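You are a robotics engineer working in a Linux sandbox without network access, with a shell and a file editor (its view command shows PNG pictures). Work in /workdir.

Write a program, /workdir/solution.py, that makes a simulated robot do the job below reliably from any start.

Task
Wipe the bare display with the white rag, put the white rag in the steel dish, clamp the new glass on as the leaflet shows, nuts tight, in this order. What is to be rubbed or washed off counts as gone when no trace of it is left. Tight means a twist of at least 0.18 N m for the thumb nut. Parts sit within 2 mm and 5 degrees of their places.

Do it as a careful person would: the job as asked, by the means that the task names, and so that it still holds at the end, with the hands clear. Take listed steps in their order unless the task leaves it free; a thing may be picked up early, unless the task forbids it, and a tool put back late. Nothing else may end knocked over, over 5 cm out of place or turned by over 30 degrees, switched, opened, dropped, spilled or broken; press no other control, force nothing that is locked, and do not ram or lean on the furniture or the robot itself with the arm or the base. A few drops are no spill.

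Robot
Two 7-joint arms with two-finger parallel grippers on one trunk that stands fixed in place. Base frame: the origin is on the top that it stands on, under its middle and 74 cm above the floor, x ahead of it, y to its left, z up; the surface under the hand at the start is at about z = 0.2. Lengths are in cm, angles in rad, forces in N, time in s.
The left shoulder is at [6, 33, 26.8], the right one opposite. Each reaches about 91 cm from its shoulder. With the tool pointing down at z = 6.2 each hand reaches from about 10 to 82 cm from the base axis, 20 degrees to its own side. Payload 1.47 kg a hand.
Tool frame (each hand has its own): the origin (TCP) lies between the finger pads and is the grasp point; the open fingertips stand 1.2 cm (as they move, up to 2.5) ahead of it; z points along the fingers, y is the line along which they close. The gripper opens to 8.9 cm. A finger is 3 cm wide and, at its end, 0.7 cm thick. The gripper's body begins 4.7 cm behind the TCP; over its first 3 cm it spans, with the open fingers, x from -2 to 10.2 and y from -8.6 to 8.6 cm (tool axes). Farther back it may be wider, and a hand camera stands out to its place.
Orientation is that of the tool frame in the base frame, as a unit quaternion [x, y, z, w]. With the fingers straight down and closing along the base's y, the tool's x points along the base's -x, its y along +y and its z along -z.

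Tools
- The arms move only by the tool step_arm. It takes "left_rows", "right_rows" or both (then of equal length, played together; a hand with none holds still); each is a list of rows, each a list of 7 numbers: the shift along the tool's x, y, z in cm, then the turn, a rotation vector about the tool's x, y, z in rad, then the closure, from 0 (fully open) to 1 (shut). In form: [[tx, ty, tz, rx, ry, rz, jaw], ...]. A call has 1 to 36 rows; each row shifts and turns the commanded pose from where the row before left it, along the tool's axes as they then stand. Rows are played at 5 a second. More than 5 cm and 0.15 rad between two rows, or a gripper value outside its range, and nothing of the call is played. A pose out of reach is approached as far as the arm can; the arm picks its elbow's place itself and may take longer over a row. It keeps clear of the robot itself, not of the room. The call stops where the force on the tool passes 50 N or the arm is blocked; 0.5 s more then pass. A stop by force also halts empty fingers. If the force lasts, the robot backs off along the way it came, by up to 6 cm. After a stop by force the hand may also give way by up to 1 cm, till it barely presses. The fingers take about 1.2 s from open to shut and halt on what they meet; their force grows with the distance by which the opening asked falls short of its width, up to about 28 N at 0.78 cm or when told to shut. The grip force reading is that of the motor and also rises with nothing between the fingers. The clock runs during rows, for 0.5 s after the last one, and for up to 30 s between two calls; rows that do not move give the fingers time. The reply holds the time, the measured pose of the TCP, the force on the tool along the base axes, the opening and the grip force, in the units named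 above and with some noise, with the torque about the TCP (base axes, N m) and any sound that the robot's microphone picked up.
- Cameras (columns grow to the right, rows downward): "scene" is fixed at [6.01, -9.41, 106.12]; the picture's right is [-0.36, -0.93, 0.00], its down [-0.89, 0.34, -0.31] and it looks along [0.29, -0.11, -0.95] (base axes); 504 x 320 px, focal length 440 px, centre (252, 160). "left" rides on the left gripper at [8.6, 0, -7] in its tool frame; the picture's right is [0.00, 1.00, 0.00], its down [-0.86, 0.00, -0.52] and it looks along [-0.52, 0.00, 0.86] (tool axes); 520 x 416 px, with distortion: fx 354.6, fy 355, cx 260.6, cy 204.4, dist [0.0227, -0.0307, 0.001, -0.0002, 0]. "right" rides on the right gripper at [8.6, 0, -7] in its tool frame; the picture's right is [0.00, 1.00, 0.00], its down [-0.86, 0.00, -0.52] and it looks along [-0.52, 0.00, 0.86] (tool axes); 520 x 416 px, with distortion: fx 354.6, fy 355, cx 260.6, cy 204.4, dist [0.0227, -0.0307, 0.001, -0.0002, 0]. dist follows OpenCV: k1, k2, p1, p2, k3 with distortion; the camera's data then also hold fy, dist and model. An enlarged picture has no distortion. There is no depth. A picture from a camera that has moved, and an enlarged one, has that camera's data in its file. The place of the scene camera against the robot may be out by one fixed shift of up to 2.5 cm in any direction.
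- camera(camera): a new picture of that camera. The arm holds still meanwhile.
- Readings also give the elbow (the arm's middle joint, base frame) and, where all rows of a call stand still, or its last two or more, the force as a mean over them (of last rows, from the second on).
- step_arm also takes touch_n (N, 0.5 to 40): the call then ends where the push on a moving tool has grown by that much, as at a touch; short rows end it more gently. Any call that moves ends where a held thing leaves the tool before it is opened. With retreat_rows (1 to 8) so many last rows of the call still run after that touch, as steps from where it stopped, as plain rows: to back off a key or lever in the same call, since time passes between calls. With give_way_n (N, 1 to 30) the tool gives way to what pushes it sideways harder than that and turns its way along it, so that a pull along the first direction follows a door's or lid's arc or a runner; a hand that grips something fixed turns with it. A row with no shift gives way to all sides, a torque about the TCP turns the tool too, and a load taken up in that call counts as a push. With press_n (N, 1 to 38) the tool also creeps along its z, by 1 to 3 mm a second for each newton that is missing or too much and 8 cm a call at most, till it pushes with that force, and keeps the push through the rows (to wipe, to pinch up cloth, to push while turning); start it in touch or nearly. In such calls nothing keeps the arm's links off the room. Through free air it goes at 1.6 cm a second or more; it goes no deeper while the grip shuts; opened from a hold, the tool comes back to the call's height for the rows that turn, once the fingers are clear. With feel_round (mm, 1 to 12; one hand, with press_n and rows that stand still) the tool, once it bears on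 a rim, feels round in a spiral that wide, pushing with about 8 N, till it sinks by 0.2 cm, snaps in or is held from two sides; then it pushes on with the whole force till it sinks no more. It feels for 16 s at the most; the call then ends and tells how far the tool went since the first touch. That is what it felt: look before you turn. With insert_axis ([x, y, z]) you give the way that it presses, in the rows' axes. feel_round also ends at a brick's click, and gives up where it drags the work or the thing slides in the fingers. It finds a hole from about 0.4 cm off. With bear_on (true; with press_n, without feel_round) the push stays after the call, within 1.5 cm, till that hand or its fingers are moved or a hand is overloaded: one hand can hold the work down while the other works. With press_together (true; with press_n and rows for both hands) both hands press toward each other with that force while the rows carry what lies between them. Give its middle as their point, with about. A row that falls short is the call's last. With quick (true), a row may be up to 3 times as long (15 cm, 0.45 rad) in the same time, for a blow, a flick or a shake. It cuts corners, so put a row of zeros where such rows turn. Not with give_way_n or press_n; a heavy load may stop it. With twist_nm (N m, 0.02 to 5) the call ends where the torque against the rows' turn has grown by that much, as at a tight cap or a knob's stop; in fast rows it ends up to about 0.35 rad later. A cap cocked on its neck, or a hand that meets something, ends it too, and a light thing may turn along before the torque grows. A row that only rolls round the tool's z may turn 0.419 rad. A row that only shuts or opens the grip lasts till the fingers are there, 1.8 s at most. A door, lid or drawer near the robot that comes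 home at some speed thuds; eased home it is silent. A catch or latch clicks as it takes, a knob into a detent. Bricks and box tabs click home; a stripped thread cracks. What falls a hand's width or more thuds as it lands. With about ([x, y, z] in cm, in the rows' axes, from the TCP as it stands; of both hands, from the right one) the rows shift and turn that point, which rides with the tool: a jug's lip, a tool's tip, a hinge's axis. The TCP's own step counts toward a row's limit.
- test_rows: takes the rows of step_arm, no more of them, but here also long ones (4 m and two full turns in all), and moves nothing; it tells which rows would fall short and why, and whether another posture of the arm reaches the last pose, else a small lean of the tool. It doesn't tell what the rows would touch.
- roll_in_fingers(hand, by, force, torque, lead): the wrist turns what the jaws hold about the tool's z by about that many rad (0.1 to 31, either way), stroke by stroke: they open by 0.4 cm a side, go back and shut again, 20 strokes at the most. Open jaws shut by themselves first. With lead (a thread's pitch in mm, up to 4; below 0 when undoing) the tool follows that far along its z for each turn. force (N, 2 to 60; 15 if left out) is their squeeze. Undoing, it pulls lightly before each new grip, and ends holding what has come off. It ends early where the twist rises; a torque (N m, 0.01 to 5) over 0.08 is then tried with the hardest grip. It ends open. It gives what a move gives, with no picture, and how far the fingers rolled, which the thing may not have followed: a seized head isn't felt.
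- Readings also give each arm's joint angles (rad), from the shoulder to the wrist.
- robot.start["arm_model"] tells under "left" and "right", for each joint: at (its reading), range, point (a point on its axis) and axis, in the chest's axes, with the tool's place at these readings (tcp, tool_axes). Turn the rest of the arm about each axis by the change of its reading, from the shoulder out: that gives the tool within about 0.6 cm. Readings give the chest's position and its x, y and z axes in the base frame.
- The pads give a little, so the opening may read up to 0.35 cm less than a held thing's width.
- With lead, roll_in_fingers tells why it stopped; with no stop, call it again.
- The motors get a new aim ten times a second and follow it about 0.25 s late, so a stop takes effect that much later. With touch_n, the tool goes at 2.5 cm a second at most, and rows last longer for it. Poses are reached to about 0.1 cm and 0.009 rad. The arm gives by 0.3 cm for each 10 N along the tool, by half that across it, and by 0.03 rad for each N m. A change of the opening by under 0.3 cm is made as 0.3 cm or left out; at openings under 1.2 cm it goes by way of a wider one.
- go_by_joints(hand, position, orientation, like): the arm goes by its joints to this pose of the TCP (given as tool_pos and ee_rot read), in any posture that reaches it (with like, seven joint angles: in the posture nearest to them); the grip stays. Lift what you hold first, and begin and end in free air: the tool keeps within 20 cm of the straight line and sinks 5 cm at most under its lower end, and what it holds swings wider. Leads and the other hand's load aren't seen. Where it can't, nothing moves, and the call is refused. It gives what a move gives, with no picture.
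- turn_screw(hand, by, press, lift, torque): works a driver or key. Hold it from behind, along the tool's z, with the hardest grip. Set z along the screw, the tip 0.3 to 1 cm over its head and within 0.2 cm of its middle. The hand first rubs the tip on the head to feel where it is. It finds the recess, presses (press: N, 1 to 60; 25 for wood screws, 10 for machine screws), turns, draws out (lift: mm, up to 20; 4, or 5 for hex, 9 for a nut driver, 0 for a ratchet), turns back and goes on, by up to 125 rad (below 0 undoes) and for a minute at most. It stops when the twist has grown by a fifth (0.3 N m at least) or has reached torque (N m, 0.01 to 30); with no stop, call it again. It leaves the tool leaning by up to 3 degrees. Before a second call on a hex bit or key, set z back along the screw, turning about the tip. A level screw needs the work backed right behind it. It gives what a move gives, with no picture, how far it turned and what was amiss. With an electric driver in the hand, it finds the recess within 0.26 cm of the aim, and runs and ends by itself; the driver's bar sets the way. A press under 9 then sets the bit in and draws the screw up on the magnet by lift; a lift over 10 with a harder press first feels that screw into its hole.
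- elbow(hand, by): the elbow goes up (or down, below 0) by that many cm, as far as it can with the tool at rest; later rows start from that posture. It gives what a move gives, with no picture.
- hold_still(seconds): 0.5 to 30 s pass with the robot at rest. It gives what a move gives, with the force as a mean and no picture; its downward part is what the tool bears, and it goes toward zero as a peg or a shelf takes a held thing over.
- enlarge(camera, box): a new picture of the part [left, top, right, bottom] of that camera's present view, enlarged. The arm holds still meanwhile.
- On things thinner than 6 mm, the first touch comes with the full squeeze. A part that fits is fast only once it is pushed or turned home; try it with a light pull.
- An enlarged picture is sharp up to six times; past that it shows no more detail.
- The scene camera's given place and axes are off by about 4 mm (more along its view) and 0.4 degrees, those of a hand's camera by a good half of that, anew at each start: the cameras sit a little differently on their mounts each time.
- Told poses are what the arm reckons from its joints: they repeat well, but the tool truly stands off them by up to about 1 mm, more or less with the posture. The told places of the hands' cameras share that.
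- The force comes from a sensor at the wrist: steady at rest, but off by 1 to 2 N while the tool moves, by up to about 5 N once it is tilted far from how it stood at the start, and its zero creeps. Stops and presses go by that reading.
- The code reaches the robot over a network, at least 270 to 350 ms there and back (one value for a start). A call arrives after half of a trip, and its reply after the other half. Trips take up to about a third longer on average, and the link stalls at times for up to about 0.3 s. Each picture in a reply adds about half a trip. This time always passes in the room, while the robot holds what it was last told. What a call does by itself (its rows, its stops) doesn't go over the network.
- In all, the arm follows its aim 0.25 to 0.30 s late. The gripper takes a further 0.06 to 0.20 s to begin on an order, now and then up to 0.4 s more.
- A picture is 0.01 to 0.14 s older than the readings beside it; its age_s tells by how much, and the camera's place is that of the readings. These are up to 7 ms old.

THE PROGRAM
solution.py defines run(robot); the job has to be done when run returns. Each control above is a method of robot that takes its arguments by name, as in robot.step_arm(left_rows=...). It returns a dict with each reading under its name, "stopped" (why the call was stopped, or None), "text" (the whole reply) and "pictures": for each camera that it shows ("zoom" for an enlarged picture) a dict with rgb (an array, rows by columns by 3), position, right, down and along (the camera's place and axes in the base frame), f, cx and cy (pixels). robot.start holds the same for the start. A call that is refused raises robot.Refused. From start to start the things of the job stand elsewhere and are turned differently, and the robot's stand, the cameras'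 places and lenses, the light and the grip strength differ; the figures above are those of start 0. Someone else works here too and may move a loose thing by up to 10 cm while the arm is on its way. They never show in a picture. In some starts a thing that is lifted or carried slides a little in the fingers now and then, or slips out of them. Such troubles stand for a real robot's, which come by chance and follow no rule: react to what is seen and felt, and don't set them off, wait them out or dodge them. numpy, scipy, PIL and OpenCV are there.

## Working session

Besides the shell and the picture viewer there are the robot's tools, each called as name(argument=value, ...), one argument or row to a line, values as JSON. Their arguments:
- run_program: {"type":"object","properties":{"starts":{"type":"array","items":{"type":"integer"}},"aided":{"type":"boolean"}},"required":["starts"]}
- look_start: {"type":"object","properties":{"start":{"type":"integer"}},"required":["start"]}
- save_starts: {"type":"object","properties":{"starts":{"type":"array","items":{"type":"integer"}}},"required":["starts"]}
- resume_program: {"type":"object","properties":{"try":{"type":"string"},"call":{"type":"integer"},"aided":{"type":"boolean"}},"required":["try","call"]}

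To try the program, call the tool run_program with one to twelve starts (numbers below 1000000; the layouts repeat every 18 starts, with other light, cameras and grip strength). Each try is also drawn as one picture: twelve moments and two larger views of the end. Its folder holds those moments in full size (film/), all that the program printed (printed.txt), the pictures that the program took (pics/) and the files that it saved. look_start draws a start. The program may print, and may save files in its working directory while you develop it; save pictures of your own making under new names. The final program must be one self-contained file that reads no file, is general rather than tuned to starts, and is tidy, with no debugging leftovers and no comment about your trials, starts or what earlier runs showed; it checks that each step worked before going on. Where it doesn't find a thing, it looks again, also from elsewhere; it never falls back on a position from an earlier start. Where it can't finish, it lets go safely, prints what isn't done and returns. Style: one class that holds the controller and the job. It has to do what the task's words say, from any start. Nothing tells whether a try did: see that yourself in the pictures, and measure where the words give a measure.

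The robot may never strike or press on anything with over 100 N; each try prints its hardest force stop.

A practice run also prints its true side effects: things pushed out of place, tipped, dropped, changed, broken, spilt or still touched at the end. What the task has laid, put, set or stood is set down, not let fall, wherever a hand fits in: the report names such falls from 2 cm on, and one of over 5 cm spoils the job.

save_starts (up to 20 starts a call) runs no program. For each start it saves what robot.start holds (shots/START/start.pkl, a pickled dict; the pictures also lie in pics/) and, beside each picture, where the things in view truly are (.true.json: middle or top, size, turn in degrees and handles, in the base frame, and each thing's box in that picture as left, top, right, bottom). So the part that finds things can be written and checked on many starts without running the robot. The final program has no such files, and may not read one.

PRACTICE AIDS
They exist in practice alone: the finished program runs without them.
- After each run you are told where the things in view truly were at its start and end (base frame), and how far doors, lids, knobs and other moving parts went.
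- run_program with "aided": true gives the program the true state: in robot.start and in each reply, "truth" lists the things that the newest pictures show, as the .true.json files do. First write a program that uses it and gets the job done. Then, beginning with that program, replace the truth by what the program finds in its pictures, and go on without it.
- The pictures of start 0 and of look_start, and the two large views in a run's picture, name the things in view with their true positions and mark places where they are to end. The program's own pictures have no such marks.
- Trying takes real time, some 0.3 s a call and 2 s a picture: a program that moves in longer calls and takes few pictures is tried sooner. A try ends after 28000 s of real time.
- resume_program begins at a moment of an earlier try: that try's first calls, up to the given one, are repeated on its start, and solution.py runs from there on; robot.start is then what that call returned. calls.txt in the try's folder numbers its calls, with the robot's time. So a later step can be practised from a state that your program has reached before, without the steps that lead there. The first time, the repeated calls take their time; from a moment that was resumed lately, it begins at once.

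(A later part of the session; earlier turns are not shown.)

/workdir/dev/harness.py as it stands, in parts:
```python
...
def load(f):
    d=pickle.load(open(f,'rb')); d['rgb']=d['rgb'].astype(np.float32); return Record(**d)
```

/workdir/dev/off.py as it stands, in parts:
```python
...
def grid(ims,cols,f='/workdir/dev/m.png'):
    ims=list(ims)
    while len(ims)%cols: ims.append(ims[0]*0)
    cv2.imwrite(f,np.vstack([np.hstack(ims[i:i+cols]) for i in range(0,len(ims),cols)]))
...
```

run_program(
  starts=[128,131,132,133,134,138,141,151,159,177,142,145],
  aided=true,
)

```text
start 128: the program ran to its end; ended at 912 s after 288 calls; force stops 0; side effects: none; picture: runs/024_start128/film.png
truly, at the start (base frame, cm): white rag middle [38.9, -26.4, 1.5], its own corners [[40.5, -23.7, 2.2], [41.4, -24.4, 1.6], [41.2, -24.4, 1.0], [39.9, -24.1, 0.5]], 31% lying open; bare display middle [35.2, -1.9, 1.5], turned 10.0 degrees; dish top [43.8, -14.9, 0.6], turned 91.0 degrees; end guide middle [33.5, -56.5, 0.8], turned -88.0 degrees; cover glass middle [33.2, 8.9, 1.4], turned 10.0 degrees; silicone pad middle [37.1, -40.1, 0.6], turned -91.0 degrees; pressure plate middle [21.6, -49.5, 0.6], turned -107.0 degrees; nylon washer middle [35.1, -49.5, 0.5], turned 21.0 degrees; nylon washer middle [49.0, -32.2, 0.5], turned 99.0 degrees; thumb nut middle [46.5, -4.2, 0.9], turned 55.0 degrees; thumb nut middle [20.2, -12.3, 0.9], turned 162.0 degrees; glass rest middle [34.1, 4.0, 0.8], turned -80.0 degrees; steel dish middle [43.8, -14.9, 1.3], turned 91.0 degrees
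truly, at the end (base frame, cm): white rag middle [43.3, -15.5, 1.3], its own corners [[46.1, -11.8, 1.6], [45.4, -12.0, 2.5], [45.2, -19.2, 1.8], [45.6, -19.4, 1.1]], 55% lying open; bare display middle [28.0, -20.1, 2.0], turned -90.0 degrees; dish top [43.8, -14.9, 0.6], turned 91.0 degrees; end guide middle [28.0, -26.6, 2.0], turned -90.0 degrees; cover glass middle [28.0, -20.0, 2.2], turned 90.0 degrees; silicone pad middle [28.0, -20.0, 2.6], turned -90.0 degrees; pressure plate middle [27.9, -20.0, 3.3], turned -90.0 degrees; nylon washer middle [28.0, -10.4, 4.0], turned 83.0 degrees; thumb nut middle [28.0, -10.4, 4.9], turned -110.0 degrees; stock carton middle [65.1, 31.4, 7.5], turned 3.0 degrees; stock carton middle [65.3, 31.7, 4.5], turned 0.0 degrees
The job is done.

start 131: the program ran to its end; ended at 481 s after 248 calls; force stops 0; side effects: none; picture: runs/024_start131/film.png
truly, at the start (base frame, cm): white rag middle [38.9, -26.4, 1.5], its own corners [[40.5, -23.7, 2.2], [41.4, -24.4, 1.6], [41.2, -24.4, 1.0], [39.9, -24.1, 0.5]], 31% lying open; bare display middle [23.1, -2.0, 1.5], turned -16.0 degrees; dish top [42.9, -11.6, 0.6], turned 78.0 degrees; end guide middle [48.0, -54.6, 0.8], turned 160.0 degrees; cover glass middle [26.1, 8.5, 1.4], turned -16.0 degrees; silicone pad middle [37.7, -39.7, 0.6], turned -85.0 degrees; pressure plate middle [19.5, -45.9, 0.6], turned -97.0 degrees; nylon washer middle [45.0, -25.0, 0.5], turned 22.0 degrees; nylon washer middle [35.7, -64.8, 0.3], turned -153.0 degrees; thumb nut middle [26.2, 20.7, 0.9], turned -111.0 degrees; thumb nut middle [39.9, 11.8, 0.9], turned -20.0 degrees; steel dish middle [42.9, -11.6, 1.3], turned 78.0 degrees; leaflet middle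 [63.4, -11.7, 13.5], turned -84.0 degrees; glass rest middle [24.7, 3.7, 0.8], turned -106.0 degrees
truly, at the end (base frame, cm): white rag middle [42.8, -10.3, 1.3], its own corners [[46.5, -7.7, 1.3], [46.0, -7.7, 2.3], [43.8, -14.2, 1.7], [43.7, -14.7, 0.9]], 55% lying open; dish top [42.9, -11.6, 0.6], turned 78.0 degrees; silicone pad middle [28.1, -20.1, 2.6], turned -90.0 degrees; pressure plate middle [27.9, -20.0, 3.3], turned -90.0 degrees; nylon washer middle [45.0, -25.0, 0.5], turned 22.0 degrees; nylon washer middle [35.5, -64.1, 0.3], turned -156.0 degrees; thumb nut middle [26.2, 20.7, 0.9], turned -111.0 degrees; thumb nut middle [39.9, 11.8, 0.9], turned -20.0 degrees
Mishap: the fingers did not close on the washer.
Mishap: the fingers did not close on the washer.
Mishap: the fingers did not close on the washer.
Mishap: the fingers did not close on the washer.
Mishap: the fingers did not close on the washer.
Mishap: the fingers did not close on the washer.
Not done: placing a washer, and all that follows.

start 132: the program ran to its end; ended at 915 s after 288 calls; force stops 0; side effects: none; picture: runs/024_start132/film.png
truly, at the start (base frame, cm): white rag middle [33.9, -31.4, 1.5], its own corners [[35.5, -28.7, 2.2], [36.4, -29.4, 1.6], [36.2, -29.4, 1.0], [34.9, -29.1, 0.5]], 31% lying open; bare display middle [17.1, -1.6, 1.5], turned 1.0 degrees; dish top [36.5, -19.8, 0.6], turned -90.0 degrees; end guide middle [42.0, -62.2, 0.8], turned -79.0 degrees; cover glass middle [16.9, 9.4, 1.4], turned 1.0 degrees; silicone pad middle [24.5, -44.9, 0.6], turned -82.0 degrees; pressure plate middle [15.4, -61.6, 0.6], turned -177.0 degrees; nylon washer middle [47.0, -44.5, 0.5], turned -71.0 degrees; nylon washer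 middle [33.1, -43.6, 0.5], turned 71.0 degrees; thumb nut middle [32.8, -3.9, 0.9], turned 105.0 degrees; thumb nut middle [27.8, 0.9, 0.9], turned 0.0 degrees; leaflet middle [57.5, -16.5, 13.5], turned -85.0 degrees; steel dish middle [36.5, -19.8, 1.3], turned -90.0 degrees; glass rest middle [17.0, 4.4, 0.8], turned -89.0 degrees
truly, at the end (base frame, cm): white rag middle [35.6, -18.9, 2.3], its own corners [[38.2, -21.0, 2.5], [37.9, -21.8, 0.9], [39.0, -19.4, 1.6], [36.6, -14.4, 1.8]], 41% lying open; bare display middle [23.0, -25.1, 2.0], turned -90.0 degrees; dish top [36.5, -19.8, 0.6], turned -90.0 degrees; end guide middle [23.0, -31.6, 2.0], turned -90.0 degrees; cover glass middle [23.0, -25.1, 2.2], turned -90.0 degrees; silicone pad middle [23.0, -25.0, 2.6], turned -90.0 degrees; pressure plate middle [23.0, -24.9, 3.3], turned -90.0 degrees; thumb nut middle [23.0, -15.4, 4.9], turned -4.0 degrees; stock carton middle [60.1, 26.4, 7.5], turned 3.0 degrees; stock carton middle [60.3, 26.7, 4.5], turned 0.0 degrees; stock carton middle [60.5, 27.0, 1.5], turned -2.0 degrees; steel dish middle [36.5, -19.8, 1.3], turned -90.0 degrees
The job is done.

start 133: the program ran to its end; ended at 881 s after 282 calls; force stops 0; side effects: none; picture: runs/024_start133/film.png
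truly, at the start (base frame, cm): white rag middle [38.9, -21.3, 1.5], its own corners [[40.6, -18.7, 2.2], [41.4, -19.4, 1.6], [41.2, -19.4, 1.0], [39.9, -19.1, 0.5]], 31% lying open; bare display middle [29.6, 9.2, 1.5], turned 23.0 degrees; dish top [41.5, -9.8, 0.6], turned -90.0 degrees; end guide middle [23.1, -55.1, 0.8], turned -136.0 degrees; cover glass middle [25.2, 19.3, 1.4], turned 23.0 degrees; silicone pad middle [38.8, -32.7, 0.6], turned -115.0 degrees; pressure plate middle [19.7, -34.1, 0.6], turned -88.0 degrees; nylon washer middle [44.5, -44.9, 0.5], turned 93.0 degrees; thumb nut middle [33.5, 0.4, 0.9], turned 75.0 degrees; thumb nut middle [42.0, 7.1, 0.9], turned 33.0 degrees; leaflet middle [65.3, -14.0, 13.5], turned -94.0 degrees; steel dish middle [41.5, -9.8, 1.3], turned -90.0 degrees; glass rest middle [27.2, 14.7, 0.8], turned -67.0 degrees
truly, at the end (base frame, cm): white rag middle [41.6, -8.5, 1.3], its own corners [[45.2, -5.3, 1.0], [44.8, -6.1, 2.5], [42.2, -12.8, 1.6], [42.8, -12.6, 1.1]], 56% lying open; dish top [41.5, -9.8, 0.6], turned -90.0 degrees; end guide middle [28.0, -21.6, 2.0], turned -90.0 degrees; silicone pad middle [27.9, -15.1, 2.6], turned -90.0 degrees; pressure plate middle [28.0, -15.1, 3.3], turned -90.0 degrees; thumb nut middle [28.0, -24.6, 5.0], turned -142.0 degrees; thumb nut middle [28.0, -5.4, 4.9], turned -148.0 degrees; glass rest middle [27.2, 14.7, 0.8], turned -67.0 degrees; stock carton middle [65.1, 36.4, 7.5], turned 3.0 degrees; stock carton middle [65.3, 36.7, 4.5], turned 0.0 degrees; stock carton middle [65.5, 37.0, 1.5], turned -2.0 degrees
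The job is done.

start 134: the program ran to its end; ended at 905 s after 297 calls; force stops 0; side effects: none; picture: runs/024_start134/film.png
truly, at the start (base frame, cm): white rag middle [38.9, -26.3, 1.5], its own corners [[40.6, -23.7, 2.2], [41.4, -24.4, 1.6], [41.2, -24.4, 1.0], [39.9, -24.1, 0.5]], 31% lying open; bare display middle [24.1, -0.9, 1.5], turned -14.0 degrees; dish top [42.5, -8.4, 0.6], turned -179.0 degrees; end guide middle [44.4, -33.3, 0.8], turned 25.0 degrees; cover glass middle [26.8, 9.8, 1.4], turned -14.0 degrees; silicone pad middle [40.2, -44.1, 0.6], turned -22.0 degrees; pressure plate middle [19.6, -54.9, 0.6], turned -121.0 degrees; nylon washer middle [38.1, -60.6, 0.5], turned 148.0 degrees; nylon washer middle [32.7, -52.2, 0.5], turned -69.0 degrees; thumb nut middle [20.1, -14.6, 0.9], turned 91.0 degrees; thumb nut middle [40.5, 4.5, 0.9], turned 125.0 degrees; glass rest middle [25.6, 4.9, 0.8], turned -104.0 degrees; steel dish middle [42.5, -8.4, 1.3], turned -179.0 degrees
truly, at the end (base frame, cm): white rag middle [42.6, -7.6, 2.3], its own corners [[41.9, -10.6, 3.7], [40.9, -10.0, 2.1], [41.2, -9.4, 1.7], [41.2, -9.8, 0.9]], 27% lying open; bare display middle [28.0, -20.1, 2.0], turned -90.0 degrees; dish top [42.5, -8.4, 0.6], turned -179.0 degrees; end guide middle [28.0, -26.6, 2.0], turned -90.0 degrees; silicone pad middle [28.1, -20.1, 2.6], turned -90.0 degrees; pressure plate middle [27.9, -20.0, 3.4], turned -90.0 degrees; thumb nut middle [28.0, -10.4, 4.9], turned -132.0 degrees; stock carton middle [65.3, 31.7, 4.5], turned 0.0 degrees
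Mishap: the washer slipped out of the fingers.
The job is done.

start 138: the program ran to its end; ended at 918 s after 294 calls; force stops 0; side effects: none; picture: runs/024_start138/film.png
truly, at the start (base frame, cm): white rag middle [38.9, -21.4, 1.5], its own corners [[40.6, -18.7, 2.2], [41.4, -19.4, 1.6], [41.2, -19.4, 1.0], [39.9, -19.1, 0.5]], 31% lying open; bare display middle [24.4, 1.8, 1.5], turned 17.0 degrees; dish top [41.5, -9.8, 0.6], turned -90.0 degrees; end guide middle [47.0, -45.8, 0.8], turned 50.0 degrees; cover glass middle [21.3, 12.3, 1.4], turned 17.0 degrees; silicone pad middle [35.6, -36.0, 0.6], turned -113.0 degrees; pressure plate middle [24.7, -41.2, 0.6], turned -86.0 degrees; nylon washer middle [45.3, -21.4, 0.5], turned 79.0 degrees; nylon washer middle [39.3, -26.2, 0.5], turned -143.0 degrees; thumb nut middle [19.3, -18.8, 0.8], turned 79.0 degrees; thumb nut middle [45.1, 1.0, 0.9], turned -46.0 degrees; steel dish middle [41.5, -9.8, 1.3], turned -90.0 degrees; glass rest middle [22.7, 7.5, 0.8], turned -73.0 degrees; leaflet middle [63.0, -8.0, 13.5], turned -80.0 degrees
truly, at the end (base frame, cm): white rag middle [41.4, -9.7, 1.3], its own corners [[44.8, -6.5, 1.6], [44.3, -6.9, 2.7], [42.4, -13.8, 1.7], [43.1, -13.8, 1.1]], 55% lying open; bare display middle [28.0, -15.0, 2.0], turned -90.0 degrees; dish top [41.5, -9.8, 0.6], turned -90.0 degrees; end guide middle [28.0, -21.6, 2.0], turned -90.0 degrees; cover glass middle [28.0, -15.0, 2.2], turned 90.0 degrees; silicone pad middle [28.1, -14.9, 2.6], turned -91.0 degrees; pressure plate middle [28.0, -15.0, 3.3], turned -90.0 degrees; thumb nut middle [28.0, -24.6, 5.0], turned -48.0 degrees; thumb nut middle [28.0, -5.4, 4.9], turned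 150.0 degrees; stock carton middle [65.1, 36.4, 7.5], turned 3.0 degrees; stock carton middle [65.3, 36.7, 4.5], turned 0.0 degrees; stock carton middle [65.5, 37.0, 1.5], turned -2.0 degrees
Mishap: the nut hangs askew in the fingers.
The job is done.

start 141: the program ran to its end; ended at 501 s after 258 calls; force stops 0; side effects: none; picture: runs/024_start141/film.png
truly, at the start (base frame, cm): white rag middle [38.9, -26.3, 1.5], its own corners [[40.6, -23.7, 2.2], [41.4, -24.4, 1.6], [41.2, -24.4, 1.0], [39.9, -24.1, 0.5]], 31% lying open; bare display middle [26.7, -0.6, 1.5], turned -13.0 degrees; dish top [41.5, -14.8, 0.6], turned -90.0 degrees; end guide middle [46.0, -61.6, 0.8], turned -14.0 degrees; cover glass middle [29.3, 10.1, 1.4], turned -13.0 degrees; silicone pad middle [41.4, -42.4, 0.6], turned 31.0 degrees; pressure plate middle [23.0, -48.8, 0.6], turned -118.0 degrees; nylon washer middle [40.6, -31.6, 0.5], turned 1.0 degrees; nylon washer middle [27.6, -63.5, 0.4], turned 55.0 degrees; thumb nut middle [47.6, -2.9, 0.9], turned 118.0 degrees; thumb nut middle [53.4, 0.3, 0.9], turned 134.0 degrees; steel dish middle [41.5, -14.8, 1.3], turned -90.0 degrees; glass rest middle [28.1, 5.2, 0.8], turned -103.0 degrees; leaflet middle [62.5, -25.6, 13.5], turned -94.0 degrees; stock carton middle [65.1, 31.4, 7.5], turned 3.0 degrees; stock carton middle [65.3, 31.7, 4.5], turned 0.0 degrees
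truly, at the end (base frame, cm): white rag middle [41.4, -15.0, 1.3], its own corners [[44.4, -11.4, 1.5], [43.9, -11.7, 2.1], [42.9, -19.0, 2.0], [43.4, -19.0, 1.2]], 55% lying open; dish top [41.5, -14.8, 0.6], turned -90.0 degrees; end guide middle [28.0, -26.5, 2.0], turned -90.0 degrees; silicone pad middle [28.0, -20.0, 2.6], turned 90.0 degrees; pressure plate middle [28.0, -20.0, 3.3], turned -90.0 degrees; nylon washer middle [40.6, -31.6, 0.5], turned 1.0 degrees; thumb nut middle [47.6, -2.9, 0.9], turned 118.0 degrees; thumb nut middle [53.4, 0.3, 0.9], turned 134.0 degrees; stock carton middle [65.1, 31.4, 7.5], turned 3.0 degrees; stock carton middle [65.3, 31.7, 4.5], turned 0.0 degrees
Mishap: the display slipped out of the fingers.
Mishap: the fingers did not close on the washer.
Mishap: the fingers did not close on the washer.
Mishap: the fingers did not close on the washer.
Mishap: the fingers did not close on the washer.
Mishap: the fingers did not close on the washer.
Mishap: the fingers did not close on the washer.
Not done: placing a washer, and all that follows.

start 151: the program ran to its end; ended at 881 s after 280 calls; force stops 0; side effects: none; picture: runs/024_start151/film.png
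truly, at the start (base frame, cm): white rag middle [38.9, -21.3, 1.5], its own corners [[40.6, -18.7, 2.2], [41.4, -19.4, 1.6], [41.2, -19.4, 1.0], [39.9, -19.1, 0.5]], 31% lying open; bare display middle [29.6, 9.2, 1.5], turned 23.0 degrees; dish top [41.5, -9.8, 0.6], turned -90.0 degrees; end guide middle [23.1, -55.1, 0.8], turned -136.0 degrees; cover glass middle [25.2, 19.3, 1.4], turned 23.0 degrees; silicone pad middle [38.8, -32.7, 0.6], turned -115.0 degrees; pressure plate middle [19.7, -34.1, 0.6], turned -88.0 degrees; nylon washer middle [44.5, -44.9, 0.5], turned 93.0 degrees; nylon washer middle [31.9, -49.5, 0.5], turned -41.0 degrees; thumb nut middle [33.5, 0.4, 0.9], turned 75.0 degrees; thumb nut middle [42.0, 7.1, 0.9], turned 33.0 degrees; steel dish middle [41.5, -9.8, 1.3], turned -90.0 degrees; leaflet middle [65.3, -14.0, 13.5], turned -94.0 degrees; glass rest middle [27.2, 14.7, 0.8], turned -67.0 degrees; stock carton middle [65.1, 36.4, 7.5], turned 3.0 degrees
truly, at the end (base frame, cm): white rag middle [41.1, -10.5, 1.3], its own corners [[44.3, -7.2, 1.5], [43.8, -7.2, 2.1], [42.6, -14.4, 1.6], [43.1, -14.6, 1.1]], 54% lying open; dish top [41.5, -9.8, 0.6], turned -90.0 degrees; pressure plate middle [28.0, -14.9, 3.3], turned -90.0 degrees; thumb nut middle [28.0, -24.6, 4.9], turned 113.0 degrees; thumb nut middle [28.0, -5.4, 4.9], turned -136.0 degrees; glass rest middle [27.2, 14.7, 0.8], turned -67.0 degrees; stock carton middle [65.3, 36.7, 4.5], turned 0.0 degrees; stock carton middle [65.5, 37.0, 1.5], turned -2.0 degrees
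The job is done.

start 159: the program ran to its end; ended at 991 s after 327 calls; force stops 0; side effects: none; picture: runs/024_start159/film.png
truly, at the start (base frame, cm): white rag middle [38.9, -26.4, 1.5], its own corners [[40.5, -23.7, 2.2], [41.4, -24.4, 1.6], [41.2, -24.4, 1.0], [39.9, -24.1, 0.5]], 31% lying open; bare display middle [26.7, -0.6, 1.5], turned -13.0 degrees; dish top [41.5, -14.8, 0.6], turned -90.0 degrees; end guide middle [46.0, -61.6, 0.8], turned -14.0 degrees; cover glass middle [29.3, 10.1, 1.4], turned -13.0 degrees; silicone pad middle [41.4, -42.4, 0.6], turned 31.0 degrees; pressure plate middle [23.0, -48.8, 0.6], turned -118.0 degrees; nylon washer middle [40.6, -31.7, 0.5], turned 1.0 degrees; nylon washer middle [27.6, -63.5, 0.4], turned 55.0 degrees; thumb nut middle [47.6, -2.9, 0.9], turned 118.0 degrees; thumb nut middle [53.4, 0.3, 0.9], turned 134.0 degrees; steel dish middle [41.5, -14.8, 1.3], turned -90.0 degrees; glass rest middle [28.1, 5.2, 0.8], turned -103.0 degrees; leaflet middle [62.5, -25.6, 13.5], turned -94.0 degrees; stock carton middle [65.1, 31.4, 7.5], turned 3.0 degrees
truly, at the end (base frame, cm): white rag middle [41.0, -15.2, 1.3], its own corners [[42.8, -10.9, 1.6], [42.4, -11.4, 2.6], [43.7, -18.4, 1.9], [44.0, -18.4, 1.1]], 55% lying open; dish top [41.5, -14.8, 0.6], turned -90.0 degrees; end guide middle [28.0, -26.5, 2.0], turned -90.0 degrees; cover glass middle [28.0, -20.0, 2.2], turned -90.0 degrees; silicone pad middle [28.1, -20.1, 2.6], turned 90.0 degrees; pressure plate middle [28.0, -20.0, 3.3], turned -90.0 degrees; nylon washer middle [28.0, -10.3, 4.0], turned 1.0 degrees; thumb nut middle [28.0, -29.6, 5.0], turned -120.0 degrees; thumb nut middle [28.0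, -10.4, 4.9], turned -163.0 degrees; stock carton middle [65.1, 31.4, 7.5], turned 3.0 degrees; stock carton middle [65.3, 31.7, 4.5], turned 0.0 degrees
Mishap: the fingers did not close on the washer.
Mishap: the fingers did not close on the washer.
Mishap: the washer slipped out of the fingers.
Mishap: the nut could not be turned: it turns too hard, or the strokes slip, at about 0.26 N m.
The job is done.

start 177: the program ran to its end; ended at 500 s after 249 calls; force stops 0; side effects: none; picture: runs/024_start177/film.png
truly, at the start (base frame, cm): white rag middle [38.9, -26.3, 1.5], its own corners [[40.6, -23.7, 2.2], [41.4, -24.4, 1.6], [41.2, -24.4, 1.0], [39.9, -24.1, 0.5]], 31% lying open; bare display middle [26.7, -0.6, 1.5], turned -13.0 degrees; dish top [41.5, -14.8, 0.6], turned -90.0 degrees; end guide middle [46.0, -61.6, 0.8], turned -14.0 degrees; cover glass middle [29.3, 10.1, 1.4], turned -13.0 degrees; silicone pad middle [41.4, -42.4, 0.6], turned 31.0 degrees; pressure plate middle [23.0, -48.8, 0.6], turned -118.0 degrees; nylon washer middle [40.6, -31.6, 0.5], turned 1.0 degrees; nylon washer middle [27.6, -63.5, 0.4], turned 55.0 degrees; thumb nut middle [47.6, -2.9, 0.9], turned 118.0 degrees; thumb nut middle [53.4, 0.3, 0.9], turned 134.0 degrees; steel dish middle [41.5, -14.8, 1.3], turned -90.0 degrees; glass rest middle [28.1, 5.2, 0.8], turned -103.0 degrees; leaflet middle [62.5, -25.6, 13.5], turned -94.0 degrees
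truly, at the end (base frame, cm): white rag middle [41.5, -12.9, 1.8], its own corners [[44.1, -13.5, 2.7], [44.7, -14.7, 0.9], [45.1, -13.1, 0.9], [42.4, -9.6, 0.9]], 39% lying open; bare display middle [28.1, -20.0, 1.9], turned -90.0 degrees; dish top [41.5, -14.8, 0.6], turned -90.0 degrees; end guide middle [28.0, -26.5, 2.0], turned -91.0 degrees; silicone pad middle [28.1, -20.0, 2.6], turned 90.0 degrees; pressure plate middle [28.1, -20.0, 3.3], turned -90.0 degrees; thumb nut middle [47.6, -2.9, 0.9], turned 118.0 degrees; thumb nut middle [53.4, 0.3, 0.9], turned 134.0 degrees; stock carton middle [65.1, 31.4, 7.5], turned 3.0 degrees; stock carton middle [65.3, 31.7, 4.5], turned 0.0 degrees
Mishap: the fingers did not close on the washer.
Mishap: the fingers did not close on the washer.
Mishap: the fingers did not close on the washer.
Mishap: the fingers did not close on the washer.
Mishap: the fingers did not close on the washer.
Mishap: the fingers did not close on the washer.
Not done: placing a washer, and all that follows.

start 142: the program ran to its end; ended at 913 s after 293 calls; force stops 0; side effects: none; picture: runs/024_start142/film.png
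truly, at the start (base frame, cm): white rag middle [38.9, -21.3, 1.5], its own corners [[40.6, -18.7, 2.2], [41.4, -19.4, 1.6], [41.2, -19.4, 1.0], [39.9, -19.1, 0.5]], 31% lying open; bare display middle [19.6, 3.1, 1.4], turned 3.0 degrees; dish top [41.5, -9.8, 0.6], turned -90.0 degrees; end guide middle [29.0, -53.7, 0.8], turned 104.0 degrees; cover glass middle [19.1, 14.1, 1.3], turned 3.0 degrees; silicone pad middle [29.6, -42.3, 0.6], turned -101.0 degrees; pressure plate middle [20.1, -42.8, 0.6], turned -85.0 degrees; nylon washer middle [38.4, -31.4, 0.5], turned 49.0 degrees; thumb nut middle [50.7, 5.0, 0.9], turned -113.0 degrees; thumb nut middle [35.0, 13.0, 0.9], turned -165.0 degrees; steel dish middle [41.5, -9.8, 1.3], turned -90.0 degrees; leaflet middle [62.7, -26.5, 13.5], turned -104.0 degrees; glass rest middle [19.3, 9.1, 0.7], turned -87.0 degrees
truly, at the end (base frame, cm): white rag middle [41.2, -10.0, 1.3], its own corners [[44.6, -6.8, 0.9], [43.9, -6.7, 2.4], [42.8, -13.8, 1.6], [42.7, -14.3, 1.0]], 55% lying open; dish top [41.5, -9.8, 0.6], turned -90.0 degrees; end guide middle [28.0, -21.6, 2.0], turned -90.0 degrees; silicone pad middle [28.0, -14.9, 2.6], turned -90.0 degrees; pressure plate middle [27.9, -15.0, 3.3], turned -90.0 degrees; nylon washer middle [28.0, -5.3, 4.0], turned -54.0 degrees; thumb nut middle [28.0, -24.6, 5.0], turned 114.0 degrees; thumb nut middle [28.0, -5.4, 4.9], turned 40.0 degrees; stock carton middle [65.1, 36.4, 7.5], turned 3.0 degrees; stock carton middle [65.3, 36.7, 4.5], turned 0.0 degrees; stock carton middle [65.5, 37.0, 1.5], turned -2.0 degrees
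The job is done.

start 145: the program ran to its end; ended at 881 s after 282 calls; force stops 0; side effects: none; picture: runs/024_start145/film.png
truly, at the start (base frame, cm): white rag middle [38.9, -26.4, 1.5], its own corners [[40.5, -23.7, 2.2], [41.4, -24.4, 1.6], [41.2, -24.4, 1.0], [39.9, -24.1, 0.5]], 31% lying open; bare display middle [27.8, 4.2, 1.5], turned -7.0 degrees; dish top [41.5, -14.8, 0.6], turned -90.0 degrees; end guide middle [29.4, -52.3, 0.8], turned -50.0 degrees; cover glass middle [29.2, 15.1, 1.4], turned -7.0 degrees; silicone pad middle [44.2, -38.4, 0.6], turned -108.0 degrees; pressure plate middle [19.9, -42.8, 0.6], turned -97.0 degrees; nylon washer middle [52.5, -52.1, 0.5], turned 175.0 degrees; nylon washer middle [36.5, -57.0, 0.5], turned 56.0 degrees; thumb nut middle [40.3, 7.3, 0.9], turned -169.0 degrees; thumb nut middle [45.6, -4.8, 0.9], turned -149.0 degrees; steel dish middle [41.5, -14.8, 1.3], turned -90.0 degrees; leaflet middle [64.0, -27.3, 13.5], turned -98.0 degrees; glass rest middle [28.6, 10.1, 0.8], turned -97.0 degrees
truly, at the end (base frame, cm): white rag middle [41.4, -13.3, 1.3], its own corners [[44.6, -9.8, 1.3], [44.1, -10.5, 2.8], [42.5, -17.5, 1.8], [43.1, -17.2, 1.2]], 55% lying open; dish top [41.5, -14.8, 0.6], turned -90.0 degrees; end guide middle [28.0, -26.6, 2.0], turned -90.0 degrees; silicone pad middle [28.0, -20.0, 2.6], turned -90.0 degrees; pressure plate middle [27.9, -20.1, 3.4], turned -90.0 degrees; thumb nut middle [28.0, -10.4, 4.9], turned -16.0 degrees; thumb nut middle [28.0, -29.6, 5.0], turned 50.0 degrees; stock carton middle [65.1, 31.4, 7.5], turned 3.0 degrees; glass rest middle [28.6, 10.1, 0.8], turned -97.0 degrees; stock carton middle [65.3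, 31.7, 4.5], turned 0.0 degrees
The job is done.
```

```bash
cd /workdir; for r in runs/024_*; do echo $r $(grep "smear" $r/log.txt | awk '{print $(NF-1)"/"$NF}') " real $(tail -2 $r/log.txt | head -1 | cut -c9-13)"; done; for s in 131 141 159; do echo "--- $s"; grep -A13 -m1 "place_on_jig washer" runs/024_start$s/log.txt | cut -c15-180; done; echo; for s in 134 141 159; do echo "--- $s"; grep -B3 -A6 "LOST" runs/024_start$s/log.txt | cut -c1-200; done
```

```text
runs/024_start128 0.009/0.009 0.097/0.003 0.023/0.004  real  1944
runs/024_start131 0.001/0.001 0.004/0.005 0.005/0.006  real  1192
runs/024_start132 0.463/0.463 0.233/0.234 0.010/0.004  real  1875
runs/024_start133 0.002/0.002 0.009/0.003 0.001/0.001  real  1941
runs/024_start134 0.011/0.011 0.004/0.004 0.004/0.008  real  1892
runs/024_start138 0.017/0.017 0.002/0.007 0.002/0.006  real  1953
runs/024_start141 0.006/0.006 0.005/0.006 0.007/0.005  real  1217
runs/024_start142 0.004/0.004 0.001/0.005 0.001/0.005  real  1963
runs/024_start145 0.002/0.002 0.040/0.002 0.001/0.002  real  1998
runs/024_start151 0.004/0.004 0.004/0.004 0.007/0.005  real  1977
runs/024_start159 0.000/0.000 0.003/0.000 0.001/0.001  real  2007
runs/024_start177 0.001/0.001 0.327/0.001 0.005/0.001  real  1302
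--- 131
 == place_on_jig washer #10
   spot 46 washer 1.0 True (35.76 -64.89 0.17 0.0° t0.1) 0.97+0.92/1.00 0.06+0.00/1.00  TRUE [35.7, -64.8] [0.0, 0.5] y-153.0 t0
   take ('right', 'folded') (35.59 -64.82 2.77 15.0° t0.0) open 3.4 merit 4.19
   lower to 2.12 touch 2.70 
   grip 1.37 0.1 (35.81 -64.94 3.03 15.1° t0.1) [0.0, 0.4, 3.0]
   grip 3.44 0.1 (35.81 -64.87 2.82 15.1° t0.2) [0.3, 0.6, 0.3]
ngers did not close on the washer.
   spot 47 washer 1.0 True (35.57 -64.16 0.15 0.0° t0.1) 0.97+0.88/1.00 0.08+0.00/1.00  TRUE [35.5, -64.0] [0.0, 0.5] y-150.0 t0
   take ('right', 'folded') (35.76 -64.89 2.74 15.0° t0.0) open 3.4 merit 4.20
   lower to 2.09 touch 2.68 
   grip 1.37 0.1 (35.63 -64.19 3.02 15.1° t0.0) [0.2, 0.3, 3.4]
   grip 3.44 0.0 (35.55 -64.16 2.83 15.1° t0.0) [0.2, 0.5, 0.2]
ngers did not close on the washer.
   spot 48 washer 1.0 True (35.42 -64.11 0.14 0.0° t0.0) 0.97+0.90/1.00 0.06+0.00/1.00  TRUE [35.4, -64.0] [0.0, 0.5] y-151.0 t0
--- 141
 == place_on_jig washer #10
   spot 47 washer 1.0 True (27.69 -63.47 0.17 -0.0° t0.2) 0.95+0.88/1.00 0.15+0.00/0.92  TRUE [27.6, -63.5] [-0.1, 0.8] y55.0 t8
   take ('right', 'folded') (27.82 -63.30 2.77 -165.0° t0.0) open 3.4 merit 4.20
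   lower to 2.12 touch 2.68 
   grip 1.47 2.7 (27.70 -63.52 3.05 -164.9° t0.1) [-0.5, 1.4, 4.6]
   grip 3.36 0.1 (27.72 -63.52 3.06 -164.9° t0.1) [-0.1, -0.2, 0.0]
ngers did not close on the washer.
   spot 48 washer 1.0 True (27.79 -63.86 0.16 0.0° t0.1) 0.94+0.85/1.00 0.14+0.02/0.85  TRUE [27.7, -63.9] [0.0, 0.8] y49.0 t6
   take ('right', 'folded') (27.69 -63.47 2.74 -165.0° t0.0) open 3.4 merit 4.20
   lower to 2.09 touch 2.65 
   grip 1.34 0.1 (27.83 -63.88 3.00 -164.9° t0.0) [-0.5, 0.6, 4.1]
   grip 3.36 0.1 (27.83 -63.88 3.00 -164.9° t0.1) [0.1, 0.0, 0.1]
ngers did not close on the washer.
   spot 49 washer 1.0 True (27.97 -64.60 0.13 0.0° t0.1) 0.92+0.81/1.00 0.13+0.07/0.94  TRUE [28.0, -64.6] [0.0, 0.5] y46.0 t0
--- 159
 == place_on_jig washer #10
   spot 44 washer 1.0 True (27.59 -63.55 0.18 0.0° t0.2) 0.95+0.90/1.00 0.15+0.04/0.96  TRUE [27.6, -63.5] [-0.1, 0.8] y55.0 t8
   take ('right', 'folded') (27.82 -63.37 2.77 -165.0° t0.0) open 3.4 merit 4.19
   lower to 2.12 touch 2.64 
    STOPPED step_arm stopped in row 1 (right hand): the held thing left the tool; the commanded pose is now the measured one
   grip 1.39 0.3 (27.58 -63.59 3.00 -165.2° t0.2) [0.7, 0.1, 1.2]
   grip 3.4 0.1 (27.57 -63.59 2.99 -165.2° t0.2) [0.2, -0.2, 0.1]
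ngers did not close on the washer.
   spot 45 washer 1.0 True (28.01 -65.07 0.14 0.0° t0.1) 0.90+0.79/1.00 0.13+0.00/0.90  TRUE [28.1, -65.0] [0.0, 0.5] y50.0 t0
   spot 46 washer 1.0 True (28.03 -65.06 0.11 0.0° t0.1) 0.91+0.79/1.00 0.13+0.08/1.00  TRUE [28.1, -65.0] [0.0, 0.5] y50.0 t0
   take ('right', 'folded') (28.01 -65.07 2.77 -165.0° t0.0) open 3.4 merit 4.20
   lower to 2.12 touch 2.63 
   grip 1.45 0.0 (28.05 -65.19 2.98 -165.2° t0.3) [0.0, -0.5, 4.2]
   grip 3.43 0.0 (28.06 -65.17 2.99 -165.2° t0.2) [0.3, 0.3, 0.1]

--- 134
[ 396.9| 1088]   lower to 2.12 touch 2.69 
[ 400.3| 1092]   grip 1.93 16.2 (38.22 -60.58 2.88 -149.7° t0.2) [-0.9, -0.7, 0.2]
[ 402.1| 1097]   hold 46 (0.01 -0.02 -0.07 -0.0° t0.6) 0.88/1.00 at (38.20 -60.56 7.17 -149.7° t0.6) TRUE [38.1, -60.6] [7.1, 7.6] y148.0 t0
[ 405.5| 1101]    LOST in go_by_joints stopped (right hand): the held thing left the tool; the commanded pose is now the measured one [[28.01, 48.01, 22.07], [38.12, -45.76, 11.21]] [5.99, 1.4]
Mishap: the washer slipped out of the fingers.
[ 409.1| 1107]   spot 47 washer 1.0 True (38.37 -47.44 0.22 -0.0° t0.1) 0.95+0.90/1.00 0.00+0.04/1.00  TRUE [38.3, -47.5] [0.2, 0.7] y90.0 t0
[ 413.0| 1113]   spot 48 washer 1.0 True (38.40 -47.42 0.24 -0.0° t0.1) 0.94+0.88/1.00 0.00+0.00/1.00  TRUE [38.3, -47.5] [0.2, 0.7] y90.0 t0
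[ 413.0| 1113]   take ('right', 'folded') (38.37 -47.44 2.77 150.0° t0.0) open 3.4 merit 4.19
[ 420.7| 1121]   lower to 2.12 touch 2.67 
[ 424.1| 1125]   grip 1.93 17.1 (38.38 -47.44 2.88 149.7° t0.1) [-1.1, -0.6, 0.4]
--- 141
[ 244.1|  854]   take ('right', 'folded') (26.65 -0.65 3.26 -13.2° t0.0) open 7.1 merit 4.15
[ 252.1|  861]   grip 5.7 14.3 (26.73 -0.63 3.36 -13.3° t0.1) [0.0, 0.4, 0.6]
[ 253.8|  866]   hold 29 (-0.05 0.07 -0.07 0.1° t0.1) 0.96/1.00 at (26.73 -0.62 7.85 -13.2° t0.2) TRUE [26.8, -0.6] [7.9, 8.2] y-13.0 t0
[ 256.3|  870]    LOST in go_by_joints stopped (right hand): the held thing left the tool; the commanded pose is now the measured one [[28.03, 47.89, 22.04], [28.16, -19.78, 9.9]] [6.05, 5.09]
Mishap: the display slipped out of the fingers.
[ 259.0|  876]   spot 30 display 1.0 False (28.22 -19.72 0.20 -88.2° t0.0) 0.57+0.44/1.00  
[ 259.0|  880]   spot 30 display 12.0 True (29.12 -19.60 1.97 -90.2° t0.2) 0.74+0.66/1.00 0.68+0.47/1.00  TRUE [29.0, -20.1] [1.8, 3.0] y-90.0 t9
[ 266.4|  889]   spot 31 display 1.0 True (29.09 -19.98 1.92 -90.2° t0.6) 0.81+0.74/1.00  TRUE [29.0, -20.1] [1.8, 3.0] y-90.0 t9
[ 266.4|  889]   take ('right', 'folded') (29.12 -19.60 3.93 -90.2° t0.0) open 7.1 merit -0.70
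[ 274.5|  898]   grip 5.63 12.5 (29.11 -19.97 3.99 -90.2° t0.2) [-1.1, -0.3, 4.2]
--- 159
[ 424.5| 1133]   take ('right', 'folded') (28.03 -65.06 2.74 -165.0° t0.0) open 3.4 merit 4.20
[ 432.1| 1140]   lower to 2.09 touch 2.64 
[ 435.5| 1144]   grip 1.96 15.9 (28.09 -65.18 2.77 -165.2° t0.2) [0.4, 0.0, 0.5]
[ 437.6| 1148]    LOST in step_arm stopped in row 4 (right hand): the held thing left the tool; the commanded pose is now the measured one [[28.02, 47.97, 21.97], [28.09, -65.12, 9.78]] [5.97, 0.0]
Mishap: the washer slipped out of the fingers.
[ 441.3| 1154]   spot 48 washer 1.0 True (29.75 -62.02 0.20 0.0° t0.0) 0.67+0.85/0.71 0.14+0.10/1.00  TRUE [29.7, -62.0] [0.2, 0.7] y83.0 t0
[ 445.1| 1161]   spot 49 washer 1.0 True (29.74 -62.00 0.21 -0.0° t0.1) 0.98+0.90/1.00 0.11+0.21/0.40  TRUE [29.7, -62.0] [0.2, 0.7] y83.0 t0
[ 445.1| 1161]   take ('right', 'folded') (29.75 -62.02 2.77 -165.0° t0.0) open 3.4 merit 4.19
[ 452.8| 1169]   lower to 2.12 touch 2.65 
[ 456.2| 1173]   grip 1.84 16.8 (29.78 -61.99 2.86 -165.1° t0.2) [0.3, -0.2, 0.2]
```

```bash
cd /workdir/dev && python3 - <<'E'
from off import *
ims=[]
for s,n in ((131,0),(141,0),(159,1),(177,2)):
    F=sorted(glob.glob(f'/workdir/runs/024_start{s}/v*washer_fetch.pkl')); v=load(F[n]); ims.append(v.rgb[...,::-1].astype(np.uint8))
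grid(ims,2)
E
sed -n '/place_on_jig plate/,/place_on_jig washer/p' ../runs/024_start133/log.txt | cut -c15-170 | head -9
```

```text
 == place_on_jig plate #9
   spot 41 pressure plate 1.0 True (19.60 -34.23 0.16 92.5° t0.4) 0.59+0.96/0.58  TRUE [19.7, -34.1] [0.0, 1.2] y-88.0 t4
   take ('right', 'folded') (20.00 -40.11 2.61 92.0° t0.0) open 6.4 merit -0.40
   grip 5.05 27.4 (19.78 -39.75 2.63 92.5° t0.2) [0.2, -0.9, 0.6]
   hold 42 (-0.07 0.05 -0.06 0.1° t0.6) 0.93/0.60 at (19.56 -34.32 7.41 92.5° t0.4) TRUE [19.6, -34.1] [7.3, 8.4] y-88.0 t3
   hold 43 (0.04 -0.04 0.01 -0.1° t0.5) 0.94/0.60 at (27.89 -15.01 6.21 90.0° t0.4) TRUE [28.0, -14.8] [6.1, 7.2] y-90.0 t3
   lower to 4.85 touch 6.07 part 3.61
    STOPPED step_arm stopped in row 3 (right hand): it sank and bears again, or is held from two sides; the commanded pose is now the measured one
    FELT {'the right tool went since the first touch': [-0.04, -0.16, -0.12]}
```

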